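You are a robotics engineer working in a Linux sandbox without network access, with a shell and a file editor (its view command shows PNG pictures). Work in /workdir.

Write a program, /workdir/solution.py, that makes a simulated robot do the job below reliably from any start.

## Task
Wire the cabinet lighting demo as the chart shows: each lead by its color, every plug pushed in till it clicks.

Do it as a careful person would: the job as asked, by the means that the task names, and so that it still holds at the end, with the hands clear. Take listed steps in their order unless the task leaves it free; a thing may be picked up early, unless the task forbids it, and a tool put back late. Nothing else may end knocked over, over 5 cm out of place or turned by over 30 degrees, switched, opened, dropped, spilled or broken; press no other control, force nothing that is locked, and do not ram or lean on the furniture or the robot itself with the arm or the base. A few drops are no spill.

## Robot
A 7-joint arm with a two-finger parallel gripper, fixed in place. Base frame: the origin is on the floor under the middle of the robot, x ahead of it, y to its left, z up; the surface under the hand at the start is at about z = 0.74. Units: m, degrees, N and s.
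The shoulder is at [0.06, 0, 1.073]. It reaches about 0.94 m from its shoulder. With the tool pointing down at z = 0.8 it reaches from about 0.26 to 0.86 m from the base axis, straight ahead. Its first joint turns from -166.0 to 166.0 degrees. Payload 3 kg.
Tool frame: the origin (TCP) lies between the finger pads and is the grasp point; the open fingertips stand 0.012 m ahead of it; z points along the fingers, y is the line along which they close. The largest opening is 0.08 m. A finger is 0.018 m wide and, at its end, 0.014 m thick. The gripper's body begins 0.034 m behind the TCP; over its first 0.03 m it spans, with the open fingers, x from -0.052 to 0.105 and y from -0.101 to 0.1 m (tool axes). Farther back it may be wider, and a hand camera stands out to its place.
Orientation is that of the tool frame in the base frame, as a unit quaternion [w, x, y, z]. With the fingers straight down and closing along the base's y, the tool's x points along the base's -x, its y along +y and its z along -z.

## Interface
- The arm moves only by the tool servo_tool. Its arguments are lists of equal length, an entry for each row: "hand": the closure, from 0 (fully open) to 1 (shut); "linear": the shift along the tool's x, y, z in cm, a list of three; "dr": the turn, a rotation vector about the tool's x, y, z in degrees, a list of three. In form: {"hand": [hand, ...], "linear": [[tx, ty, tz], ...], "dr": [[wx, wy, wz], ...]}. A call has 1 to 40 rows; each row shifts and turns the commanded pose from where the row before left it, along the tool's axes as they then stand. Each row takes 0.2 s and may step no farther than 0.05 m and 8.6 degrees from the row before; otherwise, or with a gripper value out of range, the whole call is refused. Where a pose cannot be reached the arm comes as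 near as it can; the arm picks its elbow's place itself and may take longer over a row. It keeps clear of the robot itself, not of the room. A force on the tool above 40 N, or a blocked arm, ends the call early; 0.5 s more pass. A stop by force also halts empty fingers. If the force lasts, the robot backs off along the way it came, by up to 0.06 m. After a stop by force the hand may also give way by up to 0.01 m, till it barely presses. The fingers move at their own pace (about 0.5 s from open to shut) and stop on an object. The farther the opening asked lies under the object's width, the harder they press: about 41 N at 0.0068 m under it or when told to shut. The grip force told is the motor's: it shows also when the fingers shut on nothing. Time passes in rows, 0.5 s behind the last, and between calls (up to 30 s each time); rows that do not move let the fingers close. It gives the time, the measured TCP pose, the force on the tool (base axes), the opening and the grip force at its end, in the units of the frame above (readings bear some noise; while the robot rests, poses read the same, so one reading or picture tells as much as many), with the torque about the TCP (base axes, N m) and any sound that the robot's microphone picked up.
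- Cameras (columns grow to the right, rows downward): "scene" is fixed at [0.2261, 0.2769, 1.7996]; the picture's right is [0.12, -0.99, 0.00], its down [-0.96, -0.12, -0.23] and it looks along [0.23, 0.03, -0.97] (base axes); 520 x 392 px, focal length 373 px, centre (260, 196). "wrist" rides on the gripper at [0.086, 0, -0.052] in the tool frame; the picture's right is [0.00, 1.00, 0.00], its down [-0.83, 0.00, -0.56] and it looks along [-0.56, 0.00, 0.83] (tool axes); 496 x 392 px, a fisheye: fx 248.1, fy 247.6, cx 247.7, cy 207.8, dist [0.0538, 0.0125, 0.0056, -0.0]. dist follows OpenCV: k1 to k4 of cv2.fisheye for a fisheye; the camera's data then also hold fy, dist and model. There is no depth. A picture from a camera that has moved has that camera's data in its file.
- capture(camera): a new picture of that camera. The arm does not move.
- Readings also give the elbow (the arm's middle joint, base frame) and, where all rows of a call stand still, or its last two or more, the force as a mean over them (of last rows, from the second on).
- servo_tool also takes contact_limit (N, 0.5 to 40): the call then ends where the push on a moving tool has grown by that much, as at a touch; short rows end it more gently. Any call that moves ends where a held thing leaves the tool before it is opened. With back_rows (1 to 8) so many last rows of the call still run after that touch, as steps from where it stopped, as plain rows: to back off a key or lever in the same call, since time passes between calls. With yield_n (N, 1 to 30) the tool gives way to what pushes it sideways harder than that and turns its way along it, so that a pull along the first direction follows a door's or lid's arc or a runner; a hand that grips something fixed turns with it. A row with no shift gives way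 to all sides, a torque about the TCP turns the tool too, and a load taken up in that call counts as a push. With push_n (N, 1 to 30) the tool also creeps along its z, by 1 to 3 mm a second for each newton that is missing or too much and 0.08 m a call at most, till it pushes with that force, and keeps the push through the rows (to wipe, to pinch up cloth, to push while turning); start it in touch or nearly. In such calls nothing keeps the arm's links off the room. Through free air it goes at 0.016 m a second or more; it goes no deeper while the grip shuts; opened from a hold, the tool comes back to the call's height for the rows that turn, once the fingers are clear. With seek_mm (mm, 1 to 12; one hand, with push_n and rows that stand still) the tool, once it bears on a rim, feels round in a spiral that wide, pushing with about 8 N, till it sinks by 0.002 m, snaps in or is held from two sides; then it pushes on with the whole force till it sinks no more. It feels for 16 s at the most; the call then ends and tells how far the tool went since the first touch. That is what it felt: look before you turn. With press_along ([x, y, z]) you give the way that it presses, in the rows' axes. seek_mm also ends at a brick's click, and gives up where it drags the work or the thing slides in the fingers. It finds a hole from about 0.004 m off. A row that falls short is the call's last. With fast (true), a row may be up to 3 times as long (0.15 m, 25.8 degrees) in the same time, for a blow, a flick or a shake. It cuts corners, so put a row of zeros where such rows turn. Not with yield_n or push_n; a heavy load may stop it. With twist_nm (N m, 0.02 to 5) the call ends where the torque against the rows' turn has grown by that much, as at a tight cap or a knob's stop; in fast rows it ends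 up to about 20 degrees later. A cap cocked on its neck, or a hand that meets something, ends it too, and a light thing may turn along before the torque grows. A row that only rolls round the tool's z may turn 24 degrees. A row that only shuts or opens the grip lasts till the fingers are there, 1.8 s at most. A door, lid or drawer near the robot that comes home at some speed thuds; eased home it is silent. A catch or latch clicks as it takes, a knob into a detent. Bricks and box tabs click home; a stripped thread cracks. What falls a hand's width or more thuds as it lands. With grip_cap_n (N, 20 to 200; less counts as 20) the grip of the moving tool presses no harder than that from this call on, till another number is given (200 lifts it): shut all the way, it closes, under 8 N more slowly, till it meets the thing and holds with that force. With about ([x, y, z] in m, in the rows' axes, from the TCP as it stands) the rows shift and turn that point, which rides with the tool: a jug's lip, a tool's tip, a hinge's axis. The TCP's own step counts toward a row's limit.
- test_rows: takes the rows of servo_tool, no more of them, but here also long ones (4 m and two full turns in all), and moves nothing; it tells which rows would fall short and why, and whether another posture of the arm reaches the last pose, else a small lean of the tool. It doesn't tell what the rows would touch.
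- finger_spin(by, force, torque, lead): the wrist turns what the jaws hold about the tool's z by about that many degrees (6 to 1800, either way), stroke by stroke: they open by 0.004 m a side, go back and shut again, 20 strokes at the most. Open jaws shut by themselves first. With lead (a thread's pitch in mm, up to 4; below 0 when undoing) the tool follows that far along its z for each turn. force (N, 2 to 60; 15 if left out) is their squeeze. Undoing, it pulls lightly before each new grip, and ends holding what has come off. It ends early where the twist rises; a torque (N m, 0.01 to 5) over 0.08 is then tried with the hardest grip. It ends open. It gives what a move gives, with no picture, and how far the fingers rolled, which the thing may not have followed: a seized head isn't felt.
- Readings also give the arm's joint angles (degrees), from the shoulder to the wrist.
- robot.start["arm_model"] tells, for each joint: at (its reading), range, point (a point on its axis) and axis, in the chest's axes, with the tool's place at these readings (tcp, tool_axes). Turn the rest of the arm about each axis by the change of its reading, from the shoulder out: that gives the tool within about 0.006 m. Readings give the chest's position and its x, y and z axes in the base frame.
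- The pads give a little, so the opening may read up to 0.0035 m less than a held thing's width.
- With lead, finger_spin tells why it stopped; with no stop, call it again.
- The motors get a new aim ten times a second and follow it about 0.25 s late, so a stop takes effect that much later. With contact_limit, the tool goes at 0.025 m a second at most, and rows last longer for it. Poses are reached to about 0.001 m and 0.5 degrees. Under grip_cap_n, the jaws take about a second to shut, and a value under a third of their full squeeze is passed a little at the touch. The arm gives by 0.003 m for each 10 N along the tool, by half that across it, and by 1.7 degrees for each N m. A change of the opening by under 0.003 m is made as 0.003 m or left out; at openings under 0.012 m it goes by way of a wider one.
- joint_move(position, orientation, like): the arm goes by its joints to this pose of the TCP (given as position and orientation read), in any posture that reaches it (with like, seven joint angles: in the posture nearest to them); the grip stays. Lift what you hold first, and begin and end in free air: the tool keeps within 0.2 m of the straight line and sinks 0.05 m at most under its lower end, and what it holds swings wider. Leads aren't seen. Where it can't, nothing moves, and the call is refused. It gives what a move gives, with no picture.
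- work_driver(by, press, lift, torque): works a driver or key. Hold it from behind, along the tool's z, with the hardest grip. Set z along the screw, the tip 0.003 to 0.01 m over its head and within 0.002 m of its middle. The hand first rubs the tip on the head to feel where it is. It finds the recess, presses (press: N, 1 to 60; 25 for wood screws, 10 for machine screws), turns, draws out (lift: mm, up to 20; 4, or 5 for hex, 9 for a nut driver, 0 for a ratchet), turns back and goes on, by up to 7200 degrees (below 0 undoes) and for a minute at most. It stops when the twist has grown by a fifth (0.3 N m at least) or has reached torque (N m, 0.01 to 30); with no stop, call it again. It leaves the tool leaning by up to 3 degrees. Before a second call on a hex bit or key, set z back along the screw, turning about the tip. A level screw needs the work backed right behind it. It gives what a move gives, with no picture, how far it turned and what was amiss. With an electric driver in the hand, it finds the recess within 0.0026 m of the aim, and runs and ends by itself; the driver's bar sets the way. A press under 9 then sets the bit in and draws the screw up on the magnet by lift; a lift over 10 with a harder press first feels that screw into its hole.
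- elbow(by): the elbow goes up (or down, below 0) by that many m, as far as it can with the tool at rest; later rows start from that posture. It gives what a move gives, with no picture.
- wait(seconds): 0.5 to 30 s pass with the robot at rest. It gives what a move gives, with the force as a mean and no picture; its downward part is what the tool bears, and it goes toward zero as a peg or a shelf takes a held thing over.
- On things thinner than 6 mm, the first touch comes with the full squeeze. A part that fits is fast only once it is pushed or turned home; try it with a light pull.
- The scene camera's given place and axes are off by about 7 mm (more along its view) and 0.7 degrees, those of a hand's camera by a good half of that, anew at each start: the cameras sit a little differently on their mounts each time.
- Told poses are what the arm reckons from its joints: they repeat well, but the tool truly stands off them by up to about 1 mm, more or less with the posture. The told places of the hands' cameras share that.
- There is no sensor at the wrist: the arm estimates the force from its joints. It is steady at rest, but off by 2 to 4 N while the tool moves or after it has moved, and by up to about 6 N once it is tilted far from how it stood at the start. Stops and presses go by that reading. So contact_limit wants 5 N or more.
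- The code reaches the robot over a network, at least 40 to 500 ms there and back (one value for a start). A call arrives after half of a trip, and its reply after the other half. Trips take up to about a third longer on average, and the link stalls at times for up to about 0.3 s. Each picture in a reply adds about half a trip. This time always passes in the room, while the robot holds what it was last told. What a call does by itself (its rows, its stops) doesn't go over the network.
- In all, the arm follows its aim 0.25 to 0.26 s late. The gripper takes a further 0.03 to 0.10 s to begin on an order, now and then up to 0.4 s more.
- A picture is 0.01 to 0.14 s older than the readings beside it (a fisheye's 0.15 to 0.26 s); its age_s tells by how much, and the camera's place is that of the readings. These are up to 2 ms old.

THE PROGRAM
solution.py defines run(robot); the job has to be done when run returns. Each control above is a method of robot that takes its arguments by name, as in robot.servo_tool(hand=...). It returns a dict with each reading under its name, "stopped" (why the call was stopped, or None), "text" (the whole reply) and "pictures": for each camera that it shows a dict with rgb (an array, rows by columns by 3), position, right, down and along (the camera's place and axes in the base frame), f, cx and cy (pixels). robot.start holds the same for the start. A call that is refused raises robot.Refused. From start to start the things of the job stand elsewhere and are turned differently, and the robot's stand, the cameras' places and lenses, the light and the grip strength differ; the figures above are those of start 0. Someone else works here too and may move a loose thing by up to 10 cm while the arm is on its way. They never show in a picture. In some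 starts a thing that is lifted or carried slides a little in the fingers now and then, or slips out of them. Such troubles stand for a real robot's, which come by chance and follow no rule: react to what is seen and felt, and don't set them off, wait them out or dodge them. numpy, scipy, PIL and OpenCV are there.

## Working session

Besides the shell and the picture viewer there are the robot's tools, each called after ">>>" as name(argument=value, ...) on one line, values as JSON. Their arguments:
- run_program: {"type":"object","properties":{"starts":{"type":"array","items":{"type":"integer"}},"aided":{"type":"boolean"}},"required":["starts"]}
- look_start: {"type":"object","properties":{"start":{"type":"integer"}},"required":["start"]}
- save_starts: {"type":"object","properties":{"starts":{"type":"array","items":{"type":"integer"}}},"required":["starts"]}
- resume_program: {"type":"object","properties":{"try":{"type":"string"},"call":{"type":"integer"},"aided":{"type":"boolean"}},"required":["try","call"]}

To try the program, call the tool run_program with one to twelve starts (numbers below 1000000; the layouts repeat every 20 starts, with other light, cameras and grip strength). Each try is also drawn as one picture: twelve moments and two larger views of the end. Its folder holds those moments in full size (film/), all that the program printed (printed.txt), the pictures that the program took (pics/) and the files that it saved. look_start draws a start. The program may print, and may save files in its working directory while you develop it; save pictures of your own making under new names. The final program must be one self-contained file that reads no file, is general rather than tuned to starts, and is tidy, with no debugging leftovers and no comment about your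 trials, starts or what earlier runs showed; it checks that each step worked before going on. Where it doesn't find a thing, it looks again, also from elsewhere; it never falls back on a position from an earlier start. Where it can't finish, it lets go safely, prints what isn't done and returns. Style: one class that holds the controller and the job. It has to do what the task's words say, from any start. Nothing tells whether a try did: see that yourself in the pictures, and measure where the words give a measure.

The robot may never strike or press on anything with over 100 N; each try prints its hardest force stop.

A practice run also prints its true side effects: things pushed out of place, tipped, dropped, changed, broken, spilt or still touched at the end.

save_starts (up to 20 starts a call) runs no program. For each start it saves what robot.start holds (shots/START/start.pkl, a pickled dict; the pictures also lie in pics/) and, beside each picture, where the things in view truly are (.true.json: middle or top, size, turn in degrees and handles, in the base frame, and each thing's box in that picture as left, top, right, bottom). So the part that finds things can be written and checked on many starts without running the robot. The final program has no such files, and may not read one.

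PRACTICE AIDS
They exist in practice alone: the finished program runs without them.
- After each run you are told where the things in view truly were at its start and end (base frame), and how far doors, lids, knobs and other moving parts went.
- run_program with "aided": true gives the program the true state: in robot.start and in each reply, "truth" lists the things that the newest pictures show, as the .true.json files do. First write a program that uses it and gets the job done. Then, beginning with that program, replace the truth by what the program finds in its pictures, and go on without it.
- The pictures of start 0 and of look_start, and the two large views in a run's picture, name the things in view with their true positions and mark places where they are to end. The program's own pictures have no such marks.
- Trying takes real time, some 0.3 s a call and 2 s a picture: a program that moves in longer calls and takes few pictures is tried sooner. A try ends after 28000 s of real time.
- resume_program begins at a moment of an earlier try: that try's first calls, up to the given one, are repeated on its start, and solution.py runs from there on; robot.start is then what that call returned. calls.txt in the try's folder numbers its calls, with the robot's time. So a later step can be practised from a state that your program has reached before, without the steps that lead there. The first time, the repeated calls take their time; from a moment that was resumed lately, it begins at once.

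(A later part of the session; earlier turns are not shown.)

```bash
cd /workdir && ls && wc -l src/* && cat src/00_head.py src/10_arm.py
```

```text
__pycache__
build.sh
dev
pics
runs
shots
solution.py
src
start0
  151 src/00_head.py
  146 src/10_arm.py
   79 src/20_eyes.py
  170 src/30_row.py
  128 src/40_plugs.py
   57 src/50_cords.py
  423 src/60_job.py
    4 src/90_tail.py
 1158 total
"""Wires the cabinet lighting demo: six leads, twelve plugs, each pushed in till it clicks.

Places are given in the base frame, or in the frame of the row of devices: s runs along the
row from the driver's left end, n into the devices from their fronts, h up from the table.
A plug's frame has its origin in the middle of the body, x toward the pin and z up.
"""
from collections import Counter
from itertools import product
from types import SimpleNamespace

import cv2
import numpy as np
from scipy.optimize import least_squares
from scipy.spatial.transform import Rotation

UP = np.array([0.0, 0.0, 1.0])
TABLE_Z = 0.74
TABLE_FRONT = -0.26

# The demo: driver, sensor, dimmer, splitter and lights, as (least, most) corners in s, n, h.
DEVICES = np.array([[(0.000, 0, 0), (0.100, 0.06, 0.07)], [(0.135, 0, 0), (0.195, 0.06, 0.07)],
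                    [(0.230, 0, 0), (0.380, 0.06, 0.07)], [(0.417, 0, 0), (0.605, 0.06, 0.07)],
                    [(0.641, 0, 0), (0.831, 0.11, 0.08)]])
CABINET = np.array([(0.641, 0.011, 0.0), (0.831, 0.11, 0.24)])
CHART_ROOM = np.array([(-0.1, 0.065, 0.0), (0.85, 0.5, 0.34)])
SOCKET_S = np.array([0.070, 0.165, 0.258, 0.305, 0.352, 0.444, 0.488, 0.532, 0.576, 0.680, 0.735, 0.790])
SOCKET_H = 0.030
SOCKET_NAMES = ("driver OUT", "sensor OUT", "dimmer DOOR", "dimmer IN", "dimmer OUT", "splitter IN",
                "splitter A", "splitter B", "splitter C", "lights SPOT", "lights SHELF", "lights PLINTH")

# The leads: hue ranges in degrees, and the plug's measures.
HUES = {"red": (-25, 13), "orange": (13, 37), "yellow": (37, 66), "green": (100, 152),
        "blue": (195, 243), "purple": (250, 305)}
WOOD_HUE = 42  # The cabinet's; a plug that is seen at a glancing angle mirrors it.
BODY = np.array([0.014, 0.006, 0.006])
EDGE_RADIUS = 0.0015
CORD_LENGTH = 0.33
CORD_STEP = 0.004
SLACK = 0.2  # How far a plug may be taken from its partner without dragging it along.
CORD_PULL = 9
PUSH = 22
MOST_STEPS = 100
TANGLE = 12  # What a cord that lies under another adds to the cost of a plan.

# The hand without its fingers, as boxes in the tool frame.
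HAND = np.array([[(-0.021, -0.103, -0.06), (0.021, 0.103, -0.033)],
                 [(-0.032, -0.103, -0.145), (0.032, 0.103, -0.06)],
                 [(-0.053, -0.017, -0.088), (-0.030, 0.017, -0.049)],
                 [(0.076, -0.013, -0.080), (0.098, 0.013, -0.045)],
                 [(0.098, -0.013, -0.080), (0.110, 0.013, -0.058)],
                 [(-0.046, -0.046, -0.29), (0.046, 0.046, -0.10)]])


class Trouble(Exception):
    """A step did not go as it should."""


class Wiring:
    """The arm's controller, its eyes and the job."""

    def __init__(self, robot):
        self.robot = robot
        self.clicks, self.popped = 0, False
        self.take(robot.start)
        model, chest = robot.start["arm_model"], np.array(robot.start["chest position"])
        self.joint_zero = np.radians(model["at"])
        self.joint_range = np.radians(model["range"])
        self.joint_points = np.array(model["point"]) + chest
        self.joint_axes = self.unit(np.array(model["axis"]))
        self.tcp_zero = np.array(model["tcp"]) + chest
        self.axes_zero = Rotation.from_matrix(np.array(model["tool_axes"]).T).as_matrix()
        self.hand_points = np.vstack([self.box_edges(*box) for box in HAND])
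        self.opening = self.width
        self.mount = np.zeros(6)
        self.white = np.ones(3)
        self.origin, self.row = None, None
        self.sockets = None
        self.wanted = None
        self.plugged, self.doubtful, self.clicked = set(), set(), set()
        self.loose = {colour: [] for colour in HUES}
        self.lies_under = {}
        self.blocked = []
        self.shifts, self.tows, self.pushes, self.setbacks = Counter(), Counter(), Counter(), Counter()

    # ---------------------------------------------------------------- geometry

    @staticmethod
    def unit(v):
        return v / np.maximum(np.linalg.norm(v, axis=-1, keepdims=True), 1e-12)

    @staticmethod
    def turn(rotvec):
        return Rotation.from_rotvec(rotvec).as_matrix()

    @staticmethod
    def rotvec(matrix):
        return Rotation.from_matrix(matrix).as_rotvec()

    @staticmethod
    def box_edges(low, high, step=0.01):
        """Points along the twelve edges of a box."""
        points = []
        for axis in range(3):
            line = np.linspace(low[axis], high[axis], int((high[axis] - low[axis]) / step) + 2)
            points += product(*[line if k == axis else (low[k], high[k]) for k in range(3)])
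        return np.unique(np.array(points), axis=0)

    def set_row(self, origin, heading):
        ahead = np.array([np.cos(heading), np.sin(heading), 0.0])
        self.origin = np.array(origin, float)
        self.row = np.array([np.cross(ahead, UP), ahead, UP]).T

    def world(self, place):
        return self.origin + np.asarray(place, float) @ self.row.T

    def local(self, point):
        return (np.asarray(point, float) - self.origin) @ self.row

    def heading(self, degrees):
        """The level direction that many degrees to the left of straight into the devices."""
        return self.turn(np.radians(degrees) * UP) @ self.row[:, 1]

    def bearing(self, direction):
        s, n, _ = direction @ self.row
        return np.degrees(np.arctan2(-s, n))

    def hand_axes(self, ahead, tilt):
        """Tool axes with the camera behind and the fingers swung by tilt degrees toward ahead."""
        sin, cos = np.sin(np.radians(tilt)), np.cos(np.radians(tilt))
        side = self.unit(np.cross(UP, ahead))
        above = np.cross(ahead, side)
        return np.array([-cos * ahead - sin * above, side, sin * ahead - cos * above]).T

    @staticmethod
    def finger_boxes(opening):
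        boxes = []
        for inner, outer, back, front in ((0, 0.015, -0.012, 0.012), (0.008, 0.028, -0.034, -0.010)):
            inner, outer = opening / 2 + inner, opening / 2 + outer
            boxes += [((-0.0095, inner, back), (0.0095, outer, front)),
                      ((-0.0095, -outer, back), (0.0095, -inner, front))]
        return boxes

    def clearance(self, position, axes, opening):
        """The least distance from the hand to the devices and the plugs that are in."""
        fingers = [self.box_edges(*box) for box in self.finger_boxes(opening)]
        points = self.local(position + np.vstack([self.hand_points] + fingers) @ axes.T)
        plugs = [np.array([(-0.007, -0.04, 0), (0.007, 0, 0.037)]) + (SOCKET_S[k], 0, 0) for k in self.plugged]
        boxes = np.array([*DEVICES, CABINET, CHART_ROOM, *plugs])
        gaps = np.maximum(boxes[:, None, 0] - points, points - boxes[:, None, 1])
        return np.linalg.norm(np.maximum(gaps, 0), axis=-1).min()

    # ---------------------------------------------------------------- the arm

    def forward(self, joints):
        """The tool's position, its axes and the Jacobian at these joint angles."""
        axes, shift = np.eye(3), np.zeros(3)
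        points, spins = [], []
        turns = self.turn(self.joint_axes * (joints - self.joint_zero)[:, None])
        for point, axis, turn in zip(self.joint_points, self.joint_axes, turns):
            points.append(axes @ point + shift)
            spins.append(axes @ axis)
            shift = shift + axes @ (point - turn @ point)
            axes = axes @ turn
        position = axes @ self.tcp_zero + shift
        jacobian = np.vstack([np.cross(spins, position - np.array(points)).T, np.array(spins).T])
        return position, axes @ self.axes_zero, jacobian

    def solve(self, position, axes, joints, ease=False):
        """Joint angles for a pose, from a guess; with ease, the elbow also seeks its best place."""
        low, high = self.joint_range.T
        for _ in range(60):
            at, frame, jacobian = self.forward(joints)
            error = np.r_[position - at, self.rotvec(axes @ frame.T)]
            step = jacobian.T @ np.linalg.solve(jacobian @ jacobian.T + 1e-4 * np.eye(6), error)
            if ease:
                pull = -joints * (0, 0, 1, 0, 1, 0, 0)
                pull += 4 * (np.maximum(low + 0.4 - joints, 0) - np.maximum(joints - high + 0.4, 0))
                free = np.linalg.svd(jacobian)[2][-1]
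                step += 0.4 * free * (free @ pull)
            joints = np.clip(joints + step * min(1, 0.3 / (np.abs(step).max() + 1e-9)), low, high)
            if np.abs(step).max() < 1e-3:
                break
        return joints if np.linalg.norm(error) < 2e-3 else None

    def margin(self, joints):
        """Degrees to the nearest end of a joint; the elbow ends where the arm is stretched."""
        low, high = self.joint_range.T
        return np.degrees(min((joints - low).min(), (high - joints).min(), joints[3] - 0.45))

    def posture(self, position, axes):
        """An easy posture for a pose, or None if it is out of comfortable reach."""
        azimuth = np.arctan2(position[1], position[0] - self.joint_points[0, 0])
        twist = (np.arctan2(axes[0, 1], -axes[1, 1]) + 2 * np.pi - azimuth) % (2 * np.pi) - np.pi
        joints = self.solve(position, axes, np.array([azimuth, 0.4, 0, 2.0, 0, 0.4, -twist]), ease=True)
        return joints if joints is not None and self.margin(joints) > 6 else None

    def take(self, reply):
        w, x, y, z = reply["orientation"]
        self.position = np.array(reply["position"])
        self.axes = Rotation.from_quat([x, y, z, w]).as_matrix()
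        self.joints = np.radians(reply["joint angles"])
        self.width = reply["grip_width"]
        self.clicks += any(sound in str(reply.get("heard")) for sound in ("snap", "click"))
        self.popped |= "pop" in str(reply.get("heard"))
        return reply

    def between(self, start, end, share):
        return (start[0] + share * (end[0] - start[0]),
                start[1] @ self.turn(share * self.rotvec(start[1].T @ end[1])))

    def servo(self, shifts, turns, **options):
        closure = float(np.clip(1 - self.opening / 0.08, 0, 1))
        return self.take(self.robot.servo_tool(
            hand=[closure] * len(shifts), linear=(100 * np.array(shifts, float)).tolist(),
            dr=np.degrees(np.array(turns, float)).tolist(), **options))

    def slide(self, position, axes=None, step=0.02, **options):
        """Moves the tool on a straight line; tells whether it got there without a stop."""
        axes = self.axes if axes is None else axes
        shift, turn = self.axes.T @ (position - self.position), self.rotvec(self.axes.T @ axes)
        rows = int(np.clip(np.ceil(max(np.linalg.norm(shift) / step, np.linalg.norm(turn) / 0.08)), 1, 39))
        shifts = [self.turn(-turn * k / rows) @ shift / rows for k in range(rows)]
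        reply = self.servo(shifts + [np.zeros(3)], [turn / rows] * rows + [np.zeros(3)], **options)
        return not reply["stopped"] and np.linalg.norm(self.position - position) < 0.006

    def grip(self, opening):
        """Sets the fingers; if they graze the table and stop, the hand goes a little higher and they go on."""
        self.opening = opening
        if self.servo(np.zeros((2, 3)), np.zeros((2, 3)))["stopped"]:
            self.slide(self.position + 0.0007 * UP)
            self.servo(np.zeros((2, 3)), np.zeros((2, 3)))

    def swing(self, position, axes, joints, stray):
        """Goes to a posture by joint moves, so short that the tool stays near the straight line."""
        start, end, first = self.forward(self.joints)[:2], (position, axes), self.joints
        for parts in (1, 2, 3, 4, 6, 8, 12):
            poses = [self.between(start, end, k / parts) for k in range(1, parts + 1)]
            path = [first] + [self.solve(*pose, first + (joints - first) * (k + 1) / parts)
                              for k, pose in enumerate(poses)]
            if any(q is None for q in path):
                continue
            off = 0
            for k in range(parts):
                at, frame, _ = self.forward((path[k] + path[k + 1]) / 2)
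                due, due_frame = self.between(start, end, (k + 0.5) / parts)
                off = max(off, np.linalg.norm(at - due) + 0.1 * np.linalg.norm(self.rotvec(frame.T @ due_frame)))
            if off < stray:
                break
        else:
            raise Trouble("the arm finds no way there")
        for (at, frame), like in zip(poses, path[1:]):
            x, y, z, w = Rotation.from_matrix(frame).as_quat().tolist()
            reply = self.take(self.robot.joint_move(position=at.tolist(), orientation=[w, x, y, z],
                                                    like=np.degrees(like).tolist()))
            if reply["stopped"]:
                raise Trouble("the arm was stopped on its way")

    def route(self, position, axes):
        """Poses that lead the hand there on straight lines, round the devices where they are in the way."""
        start, end = (self.position, self.axes), (position, axes)
        for back, lift in ((0, 0), (0.04, 0.01), (0.08, 0.02), (0.04, 0.08), (0.14, 0.08), (0.08, 0.25)):
            middle = self.between(start, end, 0.5)
            middle = (middle[0] + self.row @ (0, -back, lift), middle[1])
            room = [self.clearance(*self.between(*leg, share), self.opening)
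                    for leg in ((start, middle), (middle, end)) for share in np.linspace(0, 1, 8)]
            if min(room) >= min(0.015, 0.7 * room[0], 0.7 * room[-1]) and self.posture(*middle) is not None:
                return [middle, end] if back else [end], np.median(room)
        raise Trouble("the hand finds no free way")

    def travel(self, position, axes):
        """Takes the empty hand to a pose in free air."""
        if self.posture(position, axes) is None:
            raise Trouble("a pose is out of reach")
        poses, room = self.route(position, axes)
        low = min(self.position[2], position[2]) - self.origin[2] - 0.04
        for pose in poses:
            self.swing(*pose, self.posture(*pose), np.clip(min(room, low) / 3, 0.004, 0.03))

    def carry(self, position, axes):
        """Takes a held thing to a pose, stopping if its cord catches; the elbow is set right on the way."""
        for end in self.route(position, axes)[0]:
            start = (self.position, self.axes)
            way = max(np.linalg.norm(end[0] - start[0]) / 0.09, np.linalg.norm(self.rotvec(start[1].T @ end[1])) / 0.35)
            for share in np.linspace(0, 1, int(way) + 2)[1:]:
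                if not self.slide(*self.between(start, end, share), step=0.005, contact_limit=CORD_PULL):
                    raise Trouble("the plug was stopped on its way")
                easy = self.posture(self.position, self.axes)
                if easy is not None and np.abs(easy - self.joints).max() > 0.35:
                    self.swing(self.position, self.axes, easy, 0.003)

    def first_pose(self, poses, room=0.012):
        """The first of these poses that is free and in reach."""
        for pose in poses:
            if self.clearance(*pose, self.opening) > room and self.posture(*pose) is not None:
                return pose
        raise Trouble("there is no place to look from")
```

```bash
cd /workdir && cat src/60_job.py
```

```text
    # ---------------------------------------------------------------- finding the leads

    def free_sockets(self, colour):
        return [k for k in range(12) if self.wanted[k] == colour and k not in self.plugged]

    def look_down(self, point, height=0.15):
        """A picture from above that shows the point and the cord behind it."""
        s, n, _ = self.local(point)
        self.travel(*self.first_pose(
            [(self.world((s, min(n + 0.005, -0.03) - back, height)), self.hand_axes(self.heading(0), tilt))
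             for back in (0, 0.025, 0.05, 0.09) for tilt in (-12, 0, 10, 20)], room=0.02))
        view = self.look()
        view.aim = point
        return view

    def scan(self, shift=0.0, n=-0.13):
        """Looks along the whole table and notes where the loose plugs lie."""
        places = np.linspace(0.06, 0.76, 4) + shift
        if self.local(self.position)[0] > places.mean():
            places = places[::-1]
        views = [self.look_down(self.world((s, n, 0)), 0.18) for s in places]
        for colour in HUES:
            plugs = [plug for view in views if self.free_sockets(colour) for plug in self.loose_plugs(view, colour)]
            self.loose[colour] = []
            for plug in sorted(plugs, key=lambda plug: -plug.fit - plug.score):
                if all(np.linalg.norm(plug.centre - other) > 0.018 for other in self.loose[colour]):
                    self.loose[colour].append(plug.centre)
            del self.loose[colour][len(self.free_sockets(colour)):]

    def find_lead(self, colour):
        """The lead's loose plugs from left to right, seen afresh, and the picture."""
        count = len(self.free_sockets(colour))
        for search in (None, (0, -0.13), (0.05, -0.2), (-0.08, -0.08)):
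            if search:
                self.scan(*search)
            if self.loose[colour]:
                view = self.look_down(np.mean(self.loose[colour], 0))
                plugs = sorted(self.loose_plugs(view, colour), key=lambda plug: -plug.fit - plug.score)[:count]
                if len(plugs) == count or (plugs and search):
                    self.loose[colour] = [plug.centre for plug in plugs]
                    return sorted(plugs, key=lambda plug: self.local(plug.centre)[0]), view
        raise Trouble(f"no loose {colour} plug is to be seen")

    def close_look(self, colour, plug, behind=0.0):
        """Studies a plug in a new picture from above it, or from that far behind it."""
        view = self.look_down(plug.centre - behind * plug.axes[:, 0])
        for other in self.loose_plugs(view, colour):
            if np.linalg.norm(other.centre - plug.centre) < 0.02:
                return self.study(view, colour, other)
        raise Trouble(f"the {colour} plug is no longer where it lay")

    # ---------------------------------------------------------------- moving a plug

    def grasp_pose(self, plug, tilt, back=0.005, swivel=0, lift=0.0018):
        """The tool's pose for a grasp that far behind the body's middle, the fingertips lift above its underside."""
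        ahead = self.unit(plug.axes[:, 0] * (1, 1, 0))
        axes = self.hand_axes(self.turn(np.radians(swivel) * UP) @ ahead, tilt)
        position = plug.centre - back * ahead
        rest = max(plug.centre[2] - BODY[2], self.origin[2])
        position[2] = rest + lift - 0.012 * axes[2, 2] + 0.009 * abs(axes[2, 0])
        return position, axes

    def can_lower(self, pose, opening):
        position, axes = pose
        return (abs(self.bearing(-axes[:, 0])) < 85
                and min(self.clearance(position + h * UP, axes, opening) for h in (0, 0.025, 0.05)) > 0.004
                and all(self.posture(position + h * UP, axes) is not None for h in (0, 0.05)))

    def hold_of(self, plug, position, axes, tilt):
        """The plug's pose in the tool frame once the fingers, at this pose, have centred and squared it."""
        return SimpleNamespace(centre=(plug.centre - position) @ axes * (1, 0, 1),
                               axes=self.hand_axes(np.array([1.0, 0, 0]), tilt).T)

    def can_plug(self, held, socket, spare):
        """Whether the hand leans clear of the device, and the arm reaches that far past home, with the plug so held."""
        position, axes = self.line_up(held, socket, -spare)
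        tilt = np.degrees(np.arcsin(axes[:, 2] @ self.row[:, 1]))
        least = (12 if SOCKET_S[socket] > DEVICES[-1, 0, 0] else 1) + 600 * spare
        return least < tilt < 36 and self.posture(position, axes) is not None

    def plan_grasp(self, end, socket):
        """The best grasp that is free, in reach and lets the hand get to the socket; None if there is none."""
        plans = []
        for (rank, tilt), back in product(enumerate((15, 20, 10, 25, 5)), (0.005, 0.009, 0.002, 0.013)):
            held = self.hold_of(end.plug, *self.grasp_pose(end.plug, tilt, back), tilt)
            if socket is not None and not self.can_plug(held, socket, 0.006):
                continue
            tight = socket is not None and not self.can_plug(held, socket, 0.01)
            for gap, swivel in product((0.026, 0.019), (0, -12, 12, -25, 25)):
                pose, opening = self.grasp_pose(end.plug, tilt, back, swivel), gap + 0.0004 * abs(swivel)
                clutter = self.clutter(end, pose, opening)
                cost = (clutter / 6 + 0.3 * rank + 200 * abs(back - 0.005) + 1.5 * (gap < 0.02) + abs(swivel) / 8
                        + 2 * tight)
                plans.append(SimpleNamespace(cost=cost, clutter=clutter, pose=pose, tilt=tilt, back=back,
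                                             swivel=swivel, opening=opening))
        return next((plan for plan in sorted(plans, key=lambda plan: plan.cost)
                     if self.can_lower(plan.pose, plan.opening)), None)

    def shut_at(self, position, axes, short):
        """Lowers the fingers to a pose, or to within short of it, and shuts them; if they catch, they open wider."""
        for wider in (0.008, None):
            if self.slide(position + 0.014 * UP, axes, step=0.005, contact_limit=7):
                self.slide(position, axes, step=0.0015, contact_limit=5)
            if self.position[2] < position[2] + short:
                return self.grip(0)
            self.slide(position + 0.025 * UP, axes, step=0.005)
            if wider and self.clearance(position, axes, self.opening + wider) > 0.003:
                self.grip(self.opening + wider)
        self.blocked.append(position)
        raise Trouble("the fingers met something on their way down")

    def grasp(self, end, plan, widest=0.0125):
        """Takes hold of the plug; gives its pose in the tool frame."""
        self.grip(plan.opening)
        self.travel(plan.pose[0] + 0.05 * UP, plan.pose[1])
        plug = self.fit_plug([end.view, self.look()], end.colour, end.plug, (0.004, 0.004, 0.003, 0.05, 0.08, 0.15))
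        if plug.fit < 0.3:
            raise Trouble(f"the {end.colour} plug is no longer where it lay")
        position, axes = self.grasp_pose(plug, plan.tilt, plan.back, plan.swivel)
        self.shut_at(position, axes, 0.004)
        if not 0.0095 < self.width < widest:
            self.blocked.append(position)
            raise Trouble(f"the fingers did not get the {end.colour} plug by its sides")
        return self.hold_of(plug, self.position, self.axes, plan.tilt)

    def pick(self, end, plan):
        """Lifts the plug, after drawing its nose out from under any cord; gives its pose in the tool frame."""
        held = self.grasp(end, plan)
        back = self.position - 0.035 * end.plug.axes[:, 0] + 0.002 * UP
        if end.nose_covered and self.can_lower((back, self.axes), self.width):
            self.slide(back, step=0.005, contact_limit=CORD_PULL)
        if not self.slide(self.position + 0.042 * UP, step=0.005, contact_limit=CORD_PULL):
            raise Trouble(f"the {end.colour} plug did not come up")
        return held

    def tool_for(self, held, centre, ahead):
        """The tool's pose that puts the held plug there."""
        axes = self.plug_at(centre, ahead).axes @ held.axes.T
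        return centre - axes @ held.centre, axes

    def lay_aside(self, end, plan, s):
        """Lays the plug on a free spot near s, pointing at the devices."""
        spots = []
        for shift, n in product(np.arange(-0.02, 0.021, 0.01), np.arange(-0.16, -0.06, 0.01)):
            plug = self.plug_at(self.world((s + shift, n, BODY[2])), self.heading(0))
            pose = self.grasp_pose(plug, plan.tilt)
            spots.append((self.clutter(end, pose, 0.034) / 6 + 50 * abs(shift) + 30 * abs(n + 0.1), plug, pose))
        plug = next((plug for _, plug, pose in sorted(spots, key=lambda spot: spot[0]) if self.can_lower(pose, 0.026)), None)
        if plug is None:
            raise Trouble("there is no spot to lay the plug")
        position, axes = self.tool_for(self.pick(end, plan), plug.centre, plug.axes[:, 0])
        self.carry(position + 0.04 * UP, axes)
        self.slide(position + 0.001 * UP, step=0.004, contact_limit=6)
        self.let_go()
        self.note_move(end, plug.centre)

    def note_move(self, end, place=None):
        others = [point for point in self.loose[end.colour] if np.linalg.norm(point - end.plug.centre) > 0.02]
        self.loose[end.colour] = others + ([] if place is None else [place])
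        self.blocked = []

    def cord_grasps(self, end):
        """For points along the cord: their number, the cord's way there and a grasp that is in reach."""
        for k in range(4, len(end.cord) - 2, 2):
            spot, ahead = end.cord[k], self.unit(end.cord[k - 2] - end.cord[k + 2])
            if self.local(spot)[1] < TABLE_FRONT + 0.015:
                return
            piece = self.plug_at(spot, ahead if abs(self.bearing(ahead)) < 90 else -ahead)
            for swivel in (0, -20, 20, -40, 40):
                pose, opening = self.grasp_pose(piece, 0, 0, swivel, 0.001), 0.016 + 0.0002 * abs(swivel)
                if self.can_lower(pose, opening):
                    cost = self.clutter(end, pose, opening, tread=1) / 3 + 0.1 * k + abs(swivel) / 20
                    yield k, ahead, SimpleNamespace(cost=cost, pose=pose, opening=opening, swivel=swivel)
                    break

    def plan_tow(self, end):
        """Where to take the cord and how to pull it so that the plug comes to lie free; None if there is no way."""
        fixed = [self.sockets[k] - 0.035 * self.row[:, 1] for k in self.plugged if self.wanted[k] == end.colour]
        tows = []
        for (k, ahead, grasp), angle, far in product(self.cord_grasps(end), range(-60, 61, 20),
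                                                     np.arange(0.03, 0.125, 0.015)):
            spot, pull = end.cord[k], -far * self.turn(np.radians(angle) * UP) @ ahead
            track = np.vstack([end.plug.centre, end.cord[:k], np.linspace(spot, spot + pull, int(far / CORD_STEP))])
            track[:, 2] = end.plug.centre[2]
            gone = int(far / CORD_STEP) - 4
            plug = self.plug_at(track[gone], self.unit(track[gone - 2] - track[gone + 4]))
            slack = all(np.linalg.norm(spot + pull - point) < CORD_LENGTH - k * CORD_STEP - 0.05 for point in fixed)
            if slack and TABLE_FRONT + 0.035 < self.local(plug.centre)[1] < -0.06:
                under = max((place + 7 - gone * (k > place + 4) for place in end.covers.values()), default=0)
                cost = (grasp.cost + 30 * far + abs(angle) / 40 + (under > 0) * (TANGLE + under / 4)
                        + self.clutter(end, self.grasp_pose(plug, 15, back=0), 0.03) / 6
                        + (self.bearing(plug.axes[:, 0]) / 45) ** 2)
                steer = self.turn(np.radians(angle - grasp.swivel) * (k < 10) * UP)
                tows.append(SimpleNamespace(cost=cost, pose=grasp.pose, opening=grasp.opening, plug=plug,
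                                            goal=(grasp.pose[0] + pull + 0.003 * UP, steer @ grasp.pose[1])))
        return next((tow for tow in sorted(tows, key=lambda tow: tow.cost)
                     if self.can_lower(tow.goal, tow.opening)
                     and any(self.can_lower(self.grasp_pose(tow.plug, 15, swivel=swivel), 0.04)
                             for swivel in (0, -25, 25))), None)

    def tow(self, end, plan):
        """Draws a plug out from under other cords by its own."""
        position, axes = plan.pose
        self.grip(plan.opening)
        self.travel(position + 0.04 * UP, axes)
        self.shut_at(position, axes, 0.0015 if self.setbacks[end.colour] < 4 else 0.004)
        if not 0.0004 < self.width < 0.005:
            self.blocked.append(position)
            raise Trouble(f"the fingers did not get the {end.colour} cord")
        self.slide(position + 0.003 * UP, axes, step=0.002)
        self.slide(*plan.goal, step=0.005, contact_limit=CORD_PULL)
        self.let_go()
        self.note_move(end, plan.plug.centre)

    def let_go(self):
        """Sets down what the fingers hold, unless it is in a socket, and takes the hand away."""
        s, n, h = self.local(self.position)
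        if self.opening == 0 and self.width > 0.0004 and h > 0.022 and n < -0.034:
            self.slide(self.world((s, min(n, -0.1), h)), step=0.005, contact_limit=CORD_PULL)
            self.slide(self.position - (h - 0.017) * UP, step=0.004, contact_limit=6)
        self.withdraw()

    def withdraw(self):
        """Opens the fingers and takes the hand up, and back as far as it takes to be clear of the devices."""
        self.grip(self.opening or self.width + 0.013)
        rise = max(0.075 - self.local(self.position)[2], 0)
        for back in np.arange(0, 0.09, 0.01):
            position = self.position + self.row @ (0, -back, rise)
            if self.clearance(position, self.axes, self.opening) > 0.015:
                break
        self.slide(position, step=0.01)

    # ---------------------------------------------------------------- plugging it in

    def check_hold(self, colour, held):
        """Measures how the plug now sits in the fingers."""
        view = self.look()
        if self.width < 0.009:
            raise Trouble(f"the {colour} plug slipped out of the fingers")
        guess = SimpleNamespace(centre=self.position + self.axes @ held.centre, axes=self.axes @ held.axes)
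        plug = self.fit_plug([view], colour, guess, (0.001, 0.001, 0.002, 0.01, 0.06, 0.01), held=True)
        return SimpleNamespace(centre=(plug.centre - self.position) @ self.axes, axes=self.axes.T @ plug.axes,
                               fit=plug.fit)

    def line_up(self, held, socket, gap):
        """The tool's pose that puts the held plug on the socket's axis, that far from home."""
        return self.tool_for(held, self.seated(socket).centre - gap * self.row[:, 1], self.row[:, 1])

    def push(self, far):
        """Pushes the held plug straight on by that much, or till it bears hard."""
        self.slide(self.position + (far + 0.007) * self.row[:, 1], step=0.0008, contact_limit=PUSH)

    def seek(self, wide):
        """Feels for the hole with the pin, in a spiral that many millimetres wide, and pushes."""
        self.servo(np.zeros((3, 3)), np.zeros((3, 3)), push_n=PUSH, seek_mm=wide,
                   press_along=(self.axes.T @ self.row[:, 1]).tolist())

    def draw_out(self):
        """Takes the held plug straight back out of its socket."""
        n = self.local(self.position)[1]
        self.slide(self.position - (n + 0.043) * self.row[:, 1], step=0.003, contact_limit=PUSH)
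        self.popped = False

    def insert(self, colour, held, socket):
        """Sets the pin into the socket and pushes till it clicks; a plug that jams is drawn out and set anew."""
        for wide in (0, 4, 7):
            self.slide(*self.line_up(held, socket, 0.025), step=0.005, contact_limit=CORD_PULL)
            held, clicks = self.check_hold(colour, held), self.clicks
            if not self.can_plug(held, socket, 0):
                raise Trouble(f"the {colour} plug sits too askew in the fingers")
            home, axes = self.line_up(held, socket, 0)

            def gap():
                return (home - self.position) @ self.row[:, 1]

            self.slide(home - 0.014 * self.row[:, 1], axes, step=0.003, contact_limit=CORD_PULL)
            if not wide:
                self.slide(home - 0.005 * self.row[:, 1], axes, step=0.001, contact_limit=7)
            if gap() > 0.008:
                self.seek(wide or 3)
            if self.clicks == clicks and gap() < 0.008:
                self.push(gap())
            if self.clicks > clicks:
                self.plugged.add(socket)
                return self.withdraw()
            self.draw_out()
        raise Trouble(f"the {colour} plug did not click in {SOCKET_NAMES[socket]}")

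    def seating(self, socket):
        """Looks at a socket: the plug that stands in it, with how far it is out, and the picture."""
        view = self.look_down(self.sockets[socket] - 0.05 * self.row[:, 1], 0.12)
        home, into = self.seated(socket).centre, self.row[:, 1]
        plugs = [self.fit_plug([view], self.wanted[socket], self.plug_at(home - out * into, into),
                               (0.004, 0.001, 0.0005, 0.05, 0.05, 0.1)) for out in (0, 0.004, 0.008)]
        plug = max(plugs, key=lambda plug: plug.fit)
        plug.out = (home - plug.centre) @ into
        return plug if plug.fit > 0.35 and plug.out < 0.011 else None, view

    def reseat(self, colour, socket):
        """Looks whether a plug sticks in the socket; if so, pushes it home, or else puts it in anew."""
        plug, view = self.seating(socket)
        self.doubtful.remove(socket)
        if plug is None:
            self.clicked.discard(socket)
            return
        end = self.study(view, colour, plug)
        plan = self.plan_grasp(end, socket)
        if plan is None:
            raise Trouble(f"the {colour} plug can't be taken in {SOCKET_NAMES[socket]}")
        held, clicks = self.grasp(end, plan, widest=0.017), self.clicks
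        self.push(plug.out)
        if self.clicks > clicks or (socket in self.clicked and plug.out < 0.004):
            self.plugged.add(socket)
            return self.withdraw()
        self.draw_out()
        self.insert(colour, held, socket)

    def inspect(self):
        """Looks at each plug that has clicked, to see that it is still home."""
        self.popped = False
        for socket in sorted(self.plugged, reverse=bool(self.local(self.position)[0] > 0.4)):
            plug, _ = self.seating(socket)
            if plug is None or plug.out > 0.0005 * (1 + self.pushes[socket]):
                self.plugged.remove(socket)
                self.doubtful.add(socket)
                self.clicked.add(socket)
                self.pushes[socket] += 1

    # ---------------------------------------------------------------- the job

    def next_move(self, colour, plugs):
        """Which plug to move, and its socket or else where along the row to lay it, so that the lead doesn't twist."""
        sockets = self.free_sockets(colour)
        if len(plugs) == 1:
            return plugs[0], min(sockets, key=lambda k: np.linalg.norm(self.sockets[k] - plugs[0].centre)), None
        (left, right), (a, b) = (self.local(plug.centre)[0] for plug in plugs), SOCKET_S[sockets]
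        moves = [(np.linalg.norm(plugs[1 - k].centre - self.seated(sockets[k]).centre), plugs[k], sockets[k])
                 for k, untwisted in enumerate((a < right - 0.02, b > left + 0.02)) if untwisted]
        drag, plug, socket = min(moves, key=lambda move: move[0])
        if drag < SLACK or len(moves) == 2 or self.shifts[colour] >= 3:
            return plug, socket, None
        if a >= right - 0.02:
            return (plugs[1], None, min(a + 0.07, left + SLACK)) if right - left < 0.16 else (plugs[0], None, right - 0.06)
        return (plugs[0], None, max(b - 0.07, right - SLACK)) if right - left < 0.16 else (plugs[1], None, left + 0.06)

    def next_lead(self):
        """The lead to work on: one that is begun, else the one that will lie over the fewest loose plugs."""
        def cost(colour):
            a, b = (SOCKET_S[k] for k in range(12) if self.wanted[k] == colour)
            under = sum(a - 0.02 < self.local(point)[0] < b + 0.02
                        for name, points in self.loose.items() if name != colour for point in points)
            begun = len(self.free_sockets(colour)) == 1 or self.shifts[colour] > 0
            waits = sum(bool(self.free_sockets(name)) and colour not in self.lies_under.get(name, ())
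                        for name in self.lies_under.get(colour, ()))
            return self.setbacks[colour] // 2, not begun, waits, under / (b - a)

        return min((colour for colour in HUES if self.free_sockets(colour)), key=cost, default=None)

    def work_on(self, colour):
        """One step on a lead: a plug goes into its socket, is laid nearer to it or is drawn free."""
        for socket in self.doubtful.intersection(self.free_sockets(colour)):
            return self.reseat(colour, socket)
        plugs, view = self.find_lead(colour)
        if colour not in self.lies_under:
            self.lies_under[colour] = {name for plug in plugs for name in self.study(view, colour, plug).covers}
            if self.next_lead() != colour:
                return
        plug, socket, s = self.next_move(colour, plugs)
        in_full_view = np.linalg.norm((plug.centre - view.aim)[:2]) < 0.06
        end = self.study(view, colour, plug) if in_full_view else self.close_look(colour, plug)
        plan = self.plan_grasp(end, socket)
        if plan is None and socket is not None:
            plan, socket, s = self.plan_grasp(end, None), None, self.local(end.plug.centre)[0]
        pinned = any(len(self.free_sockets(name)) < 2 for name in end.covers)
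        risk, tow = plan.clutter / 3 + TANGLE * pinned if plan else np.inf, None
        if risk > 10 and self.tows[colour] < 3 + self.setbacks[colour]:
            tow = self.plan_tow(end if len(end.cord) > 33 else self.close_look(colour, end.plug, 0.06))
        if min(risk, tow.cost if tow else np.inf) > 25 and self.setbacks[colour] < 2 and len(self.plugged) < 10:
            raise Trouble(f"there is no room yet to take the {colour} plug")
        if tow and tow.cost < risk + 5:
            self.tows[colour] += 1
            return self.tow(end, tow)
        if plan is None:
            raise Trouble(f"the {colour} plug can't be taken where it lies")
        if socket is None:
            self.shifts[colour] += 1
            return self.lay_aside(end, plan, s)
        held = self.pick(end, plan)
        position, axes = self.line_up(held, socket, 0.035)
        self.carry(position + 0.018 * UP, axes)
        self.insert(colour, held, socket)
        self.note_move(end)

    def wire(self):
        self.scan()
        for _ in range(MOST_STEPS):
            colour = self.next_lead()
            try:
                if colour is None or self.popped:
                    self.inspect()
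                    if len(self.plugged) == 12:
                        return
                else:
                    self.work_on(colour)
            except (Trouble, self.robot.Refused) as trouble:
                print(f"Trying again: {trouble}.")
                self.setbacks[colour] += 1
                self.doubtful.update(self.free_sockets(colour))
                self.let_go()
        raise Trouble("it took too many tries")

    def run(self):
        try:
            self.find_row()
            self.read_chart()
            self.survey()
            self.wire()
            print("All twelve plugs clicked in as the chart shows and are still home.")
        except (Trouble, self.robot.Refused) as trouble:
            missing = [name for k, name in enumerate(SOCKET_NAMES) if k not in self.plugged]
            print(f"Stopped: {trouble}. Not done: {', '.join(missing) or 'the last check'}.")
            if self.origin is not None:
                self.let_go()
```

```bash
cd /workdir && cat src/20_eyes.py src/30_row.py
```

```text
    # ---------------------------------------------------------------- pictures

    def view_of(self, picture):
        axes = np.array([picture["right"], picture["down"], picture["along"]]).T
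        return SimpleNamespace(
            rgb=np.asarray(picture["rgb"], np.float32), position=np.array(picture["position"]),
            axes=Rotation.from_matrix(axes).as_matrix(), centre=np.array([picture["cx"], picture["cy"]]),
            focal=np.array([picture["f"], picture.get("fy", picture["f"])]), dist=picture.get("dist"),
            tool=(self.position, self.axes), opening=self.width, colours=None, hidden=None)

    def look(self, camera="wrist"):
        self.take(self.robot.wait(seconds=0.5))
        return self.view_of(self.robot.capture(camera=camera)["pictures"][camera])

    def eye(self, view):
        """The camera's place and axes; those of the wrist camera are set right for its mount."""
        if view.dist is None:
            return view.position, view.axes
        return view.position + view.axes @ self.mount[:3], view.axes @ self.turn(self.mount[3:])

    def project(self, view, points):
        position, axes = self.eye(view)
        seen = (np.asarray(points, float) - position) @ axes
        if view.dist is None:
            return seen[..., :2] / np.maximum(seen[..., 2:], 1e-3) * view.focal + view.centre
        radius = np.maximum(np.linalg.norm(seen[..., :2], axis=-1), 1e-12)
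        angle = np.arctan2(radius, seen[..., 2])
        bent = angle * np.polyval([*view.dist[::-1], 1], angle ** 2)
        return seen[..., :2] * (bent / radius)[..., None] * view.focal + view.centre

    @staticmethod
    def sample(image, pixels, outside=0):
        flat = np.ascontiguousarray(pixels.reshape(-1, pixels.shape[-2], 2), np.float32)
        values = cv2.remap(image, flat, None, cv2.INTER_LINEAR, borderValue=outside)
        return values.reshape(pixels.shape[:-1] + image.shape[2:])

    @staticmethod
    def plane(corner, across, down, size, step):
        """A grid of points, size[0] along across by size[1] along down."""
        i, j = np.meshgrid(np.arange(0, size[0], step), np.arange(0, size[1], step))
        return corner + i[..., None] * np.asarray(across) + j[..., None] * np.asarray(down)

    def hidden(self, view):
        """1 where the picture shows the hand itself or lies outside the lens, else 0."""
        if view.hidden is None:
            view.hidden = np.zeros(view.rgb.shape[:2], np.float32)
            if view.dist is not None:
                position, axes = view.tool
                body = np.array([(x, y, -0.033) for x in (0.024, -0.07) for y in np.linspace(-0.1, 0.1, 21)])
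                strips = [body[[k, k + 1, k + 21, k + 22]] for k in range(20)]
                for part in strips + [self.box_edges(*box) for box in self.finger_boxes(view.opening)]:
                    outline = cv2.convexHull(self.project(view, position + part @ axes.T).round().astype(np.int32))
                    cv2.fillConvexPoly(view.hidden, outline, 1)
                v, u = np.indices(view.hidden.shape)
                view.hidden[np.hypot(u - view.centre[0], v - view.centre[1]) > 1.17 * view.focal[0]] = 1
        return view.hidden

    @staticmethod
    def tints(rgb):
        """For each lead's colour: how surely each pixel has it, and how much of it."""
        red, green, blue = np.moveaxis(rgb.astype(np.float32), -1, 0)
        a, b = red - (green + blue) / 2, 0.866 * (green - blue)
        chroma, hue = np.hypot(a, b), (np.degrees(np.arctan2(b, a)) + 30) % 360 - 30
        bright = np.maximum(np.maximum(red, green), blue) + 12
        maps = {}
        for name, (low, high) in HUES.items():
            spare = np.clip(max(low - WOOD_HUE, WOOD_HUE - high) / 2, 0, 30)
            match, wide = (np.clip((np.minimum(hue - low, high - hue) + more) / 4 + 0.5, 0, 1) for more in (0, spare))
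            least = 0.22 if high < 90 else 0.13
            maps[name] = SimpleNamespace(sure=match * np.clip((chroma / bright - least) / 0.14, 0, 1),
                                         chroma=match * chroma, shaded=match * chroma * (150 / bright) ** 0.7,
                                         glancing=wide * chroma)
        return maps

    def colours(self, view):
        if view.colours is None:
            view.colours = self.tints(cv2.GaussianBlur(view.rgb, (0, 0), 0.6) / self.white)
        return view.colours

    # ---------------------------------------------------------------- the devices

    def row_guess(self, views):
        """How well the devices' tops match at the likeliest place of the row, that place and its heading."""
        step, corner = 0.005, np.array([-1.3, -1.3, TABLE_Z])
        layers = []
        for view in views:
            tops, roof = (self.project(view, self.plane(corner + h * UP, (1, 0, 0), (0, 1, 0), (2.6, 2.6), step))
                          for h in (DEVICES[0, 1, 2], CABINET[1, 2]))
            seen = self.sample(self.hidden(view), tops, 1) < 0.5
            grey = self.sample(view.rgb, tops).min(-1)
            grey[~seen] = np.median(view.rgb.min(-1))
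            red, green, blue = np.moveaxis(self.sample(view.rgb, roof), -1, 0)
            layers.append((grey, ((green > 1.2 * red + 2) & (green > 0.95 * blue)).astype(np.float32)))
        s, n = np.meshgrid(np.arange(-0.03, 0.635, step), np.arange(-0.02, 0.08, step))
        pattern = np.zeros(s.shape, np.float32)
        for (low, high), shade in zip(DEVICES, (-1.5, 1, 1, 1)):
            pattern[(s > low[0]) & (s < high[0]) & (n > low[1]) & (n < high[1])] = shade
        roof_s, roof_n = ((CABINET.mean(0)[:2] + (0.03, 0.02)) / step).astype(int)
        guesses = []
        for heading in np.radians(np.arange(-150, 150, 1.5)):
            ahead = np.array([np.cos(heading), np.sin(heading)])
            right = np.array([ahead[1], -ahead[0]])
            start = 0.3 * ahead - right
            warp = np.c_[right, ahead, (start - corner[:2]) / step]
            flags = dict(flags=cv2.INTER_LINEAR | cv2.WARP_INVERSE_MAP, borderMode=cv2.BORDER_REPLICATE)
            score = 0
            for grey, teal in layers:
                match = cv2.matchTemplate(cv2.warpAffine(grey, warp, (360, 140), **flags), pattern,
                                          cv2.TM_CCOEFF_NORMED)
                roof = cv2.blur(cv2.warpAffine(teal, warp, (420, 160), **flags), (34, 14))
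                roof = roof[roof_n:roof_n + match.shape[0], roof_s:roof_s + match.shape[1]]
                score = score + np.maximum(match + 0.3 * roof, 0) ** 3
            _, best, _, (i, j) = cv2.minMaxLoc(score)
            place = start + (i * step + 0.03) * right + (j * step + 0.02) * ahead
            guesses.append((np.cbrt(best / len(views)), np.r_[place, TABLE_Z], heading))
        return max(guesses, key=lambda guess: guess[0])

    def find_row(self):
        """Finds the row roughly, then makes sure of it from above with the wrist camera."""
        views = [self.view_of(picture) for picture in self.robot.start["pictures"].values()]
        ends = np.array([(0, 0, 0), (SOCKET_S[-1], 0, 0)])
        for sweep in (0, 0, 0, 25, 0, -25, 0, 60, 0, -60, 0):
            self.set_row(*self.row_guess(views)[1:])
            expected, middle = self.world(ends), self.world((0.42, -0.03, 0)) * (1, 1, 0)
            ahead = self.turn(np.radians(sweep) * UP) @ self.unit(middle)
            position = np.clip(np.linalg.norm(middle), 0.45, 0.7) * ahead + (TABLE_Z + 0.37) * UP
            axes = self.hand_axes(ahead, 10)
            self.swing(position, axes, self.posture(position, axes), np.inf)
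            view = self.look()
            score, origin, heading = self.row_guess([view])
            self.set_row(origin, heading)
            if score > 0.72 and np.linalg.norm(self.world(ends) - expected, axis=1).max() < 0.06:
                table = self.project(view, self.plane(self.world((0.1, -0.15, 0)), *self.row.T[:2], (0.6, 0.13), 0.004))
                grey = np.median(self.sample(view.rgb, table)[self.sample(self.hidden(view), table, 1) < 0.5], 0)
                self.white = grey / grey.mean()
                return
            views = [view, self.look("scene")]
        raise Trouble("the row of devices is nowhere to be seen")

    def chart_readings(self, view):
        """Counts the orders of colours met by level lines that cross all twelve lead ends on the chart."""
        pixels = self.project(view, self.plane(self.world((-0.2, 0.2, 0.3)), self.row[:, 0], -UP, (1.1, 0.28), 0.001))
        rgb = cv2.blur(self.sample(view.rgb, pixels), (3, 5))
        paper = cv2.medianBlur(rgb.astype(np.uint8), 61) + 1.0
        strokes = np.array([tint.chroma for tint in self.tints(150 * rgb / paper).values()])
        pale = (paper / self.white).min(-1)
        pale = (pale > 0.72 * np.percentile(pale, 97)) & (self.sample(self.hidden(view), pixels, 1) < 0.5)
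        labels = np.where(pale & (strokes.max(0) > 18), strokes.argmax(0), -1)
        columns, names, readings = np.arange(labels.shape[1]), list(HUES), Counter()
        for slope, level in product(np.arange(-0.24, 0.25, 0.03), range(-40, 320, 2)):
            line = labels[np.clip(level + slope * (columns - 550), 0, len(labels) - 1).astype(int), columns]
            starts = np.flatnonzero(np.diff(line, prepend=-2))
            runs = [(start + width / 2, line[start]) for start, width in zip(starts, np.diff(starts))
                    if line[start] >= 0 and width >= 3]
            for first in range(len(runs) - 11):
                places, colours = zip(*runs[first:first + 12])
                if (np.bincount(colours, minlength=6) == 2).all() and np.diff(places).max() < 3 * np.diff(places).min():
                    readings[tuple(names[k] for k in colours)] += 1
        return readings

    def read_chart(self):
        """Reads which colour goes into each socket; the chart shows them in the order of the row."""
        readings = Counter()
        for s, n, h, bearing in ((0.36, -0.02, 0.3, 0), (0.24, 0, 0.28, 0), (0.48, 0, 0.28, 10), (0.36, -0.1, 0.3, 0),
                                 (0.1, -0.02, 0.3, -10), (0.56, -0.04, 0.3, 0)):
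            self.travel(*self.first_pose([(self.world((s, n - back, h)), self.hand_axes(self.heading(bearing), 35))
                                          for back in (0, 0.04, 0.08, 0.12)], room=0.03))
            readings += self.chart_readings(self.look())
            for order, votes in readings.most_common(1):
                if votes >= 8 and votes > 0.8 * sum(readings.values()):
                    self.wanted = order
                    return
        raise Trouble("the chart can't be read")

    def holes(self, view):
        """The pixels of round dark spots on the devices' fronts."""
        step = 0.0005
        middle = self.local(self.eye(view)[0])[0]
        points = self.plane(self.world((middle - 0.25, 0, 0.06)), self.row[:, 0], -UP, (0.5, 0.06), step)
        pixels = self.project(view, points)
        grey = self.sample(view.rgb.max(-1), pixels)
        seen = cv2.erode((self.sample(self.hidden(view), pixels, 1) < 0.5).astype(np.uint8), np.ones((25, 25))) > 0
        soft = cv2.GaussianBlur(grey, (0, 0), 1.8)
        ring = np.array([np.roll(soft, (round(12 * np.sin(a)), round(12 * np.cos(a))), (0, 1))
                         for a in np.arange(12) * np.pi / 6])
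        dark = seen * (1 - cv2.GaussianBlur(grey, (0, 0), 2.5) / (ring.min(0) + 1)) * (ring.min(0) > 0.75 * ring.max(0))
        dark = dark.astype(np.float32)
        found = []
        for j, i in np.argwhere((dark > 0.3) & (dark == cv2.dilate(dark, np.ones((15, 15)))))[:60]:
            if min(i, j) >= 11 and j + 11 < grey.shape[0] and i + 11 < grey.shape[1]:
                patch = np.s_[j - 11:j + 12, i - 11:i + 12]
                level = np.median(ring[:, j, i])
                weight = np.clip(0.85 * level - grey[patch], 0, 0.4 * level)
                found.append(self.project(view, np.tensordot(weight, points[patch], 2) / weight.sum()))
        return np.array(found).reshape(-1, 2)

    def name_holes(self, view, holes, leeway):
        """Pairs spots with sockets, by the shift of the whole row that explains most of them."""
        if len(holes) < 2:
            return []
        grid = np.arange(-leeway, leeway + 1e-6, 0.002)
        shifts = np.array(list(product(grid, grid, grid[np.abs(grid) < 0.009]))) @ self.row.T
        sockets = self.sockets[1:] + shifts[:, None]
        metres = np.linalg.norm(sockets - self.eye(view)[0], axis=-1) / view.focal[0]
        gaps = np.linalg.norm(self.project(view, sockets)[:, :, None] - holes, axis=-1) * metres[..., None]
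        score = np.maximum(1 - (gaps.min(-1) / 0.004) ** 2, 0).sum(-1) - 10 * np.linalg.norm(shifts, axis=-1)
        best = gaps[score.argmax()]
        pairs = [(k + 1, holes[best[k].argmin()]) for k in range(len(best)) if best[k].min() < 0.003]
        return pairs if len(pairs) >= (3 if leeway > 0.005 else 2) else []

    def adjust(self, views, sightings):
        """Fits the camera's mount, the row and each socket's place to the sightings."""
        origin, heading = self.origin, np.arctan2(self.row[1, 1], self.row[0, 1])
        nominal = np.c_[SOCKET_S, np.zeros(12), np.full(12, SOCKET_H)]

        def misfit(x):
            self.mount = x[:6]
            self.set_row(origin + x[6:9], heading + x[9])
            self.sockets = self.world(nominal + x[10:].reshape(12, 3))
            errors = [(self.project(view, self.sockets[[k for k, _ in pairs]]) - [p for _, p in pairs]).ravel() / 0.4
                      for view, pairs in zip(views, sightings) if pairs]
            return np.r_[np.concatenate(errors), x[:3] / 0.004, x[3:6] / 0.007,
                         (self.origin[2] - TABLE_Z) / 0.0007, x[10:] / 0.0007]

        fit = least_squares(misfit, np.r_[self.mount, np.zeros(40)], x_scale=1e-3, loss="soft_l1", f_scale=2)
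        return 0.4 * np.median(np.abs(misfit(fit.x)[:-43]))

    def survey(self):
        """Measures the sockets, and with them how the wrist camera sits on its mount."""
        self.sockets = self.world(np.c_[SOCKET_S, np.zeros(12), np.full(12, SOCKET_H)])
        views = []
        for shift in (0, 0.03, -0.03):
            for s, bearing, tilt in ((0.74, 0, 20), (0.60, -22, 20), (0.56, 22, 18), (0.42, 0, 18),
                                     (0.28, -22, 15), (0.26, 22, 15), (0.10, 0, 15)):
                self.travel(*self.first_pose(
                    [(self.world((s + shift, -back, 0.11)), self.hand_axes(self.heading(bearing), tilt + more))
                     for back in (0.07, 0.09, 0.12, 0.15) for more in (0, -8, 8)], room=0.03))
                views.append(self.look())
            for leeway in (0.024, 0.004):
                sightings = [self.name_holes(view, self.holes(view), leeway) for view in views]
                counts = np.bincount([k for pairs in sightings for k, _ in pairs], minlength=12)
                if counts.sum() < 16:
                    break
                error = self.adjust(views, sightings)
            else:
                if error < 0.5 and (counts[1:] > 0).all():
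                    return views
        raise Trouble("the sockets could not be measured")
```

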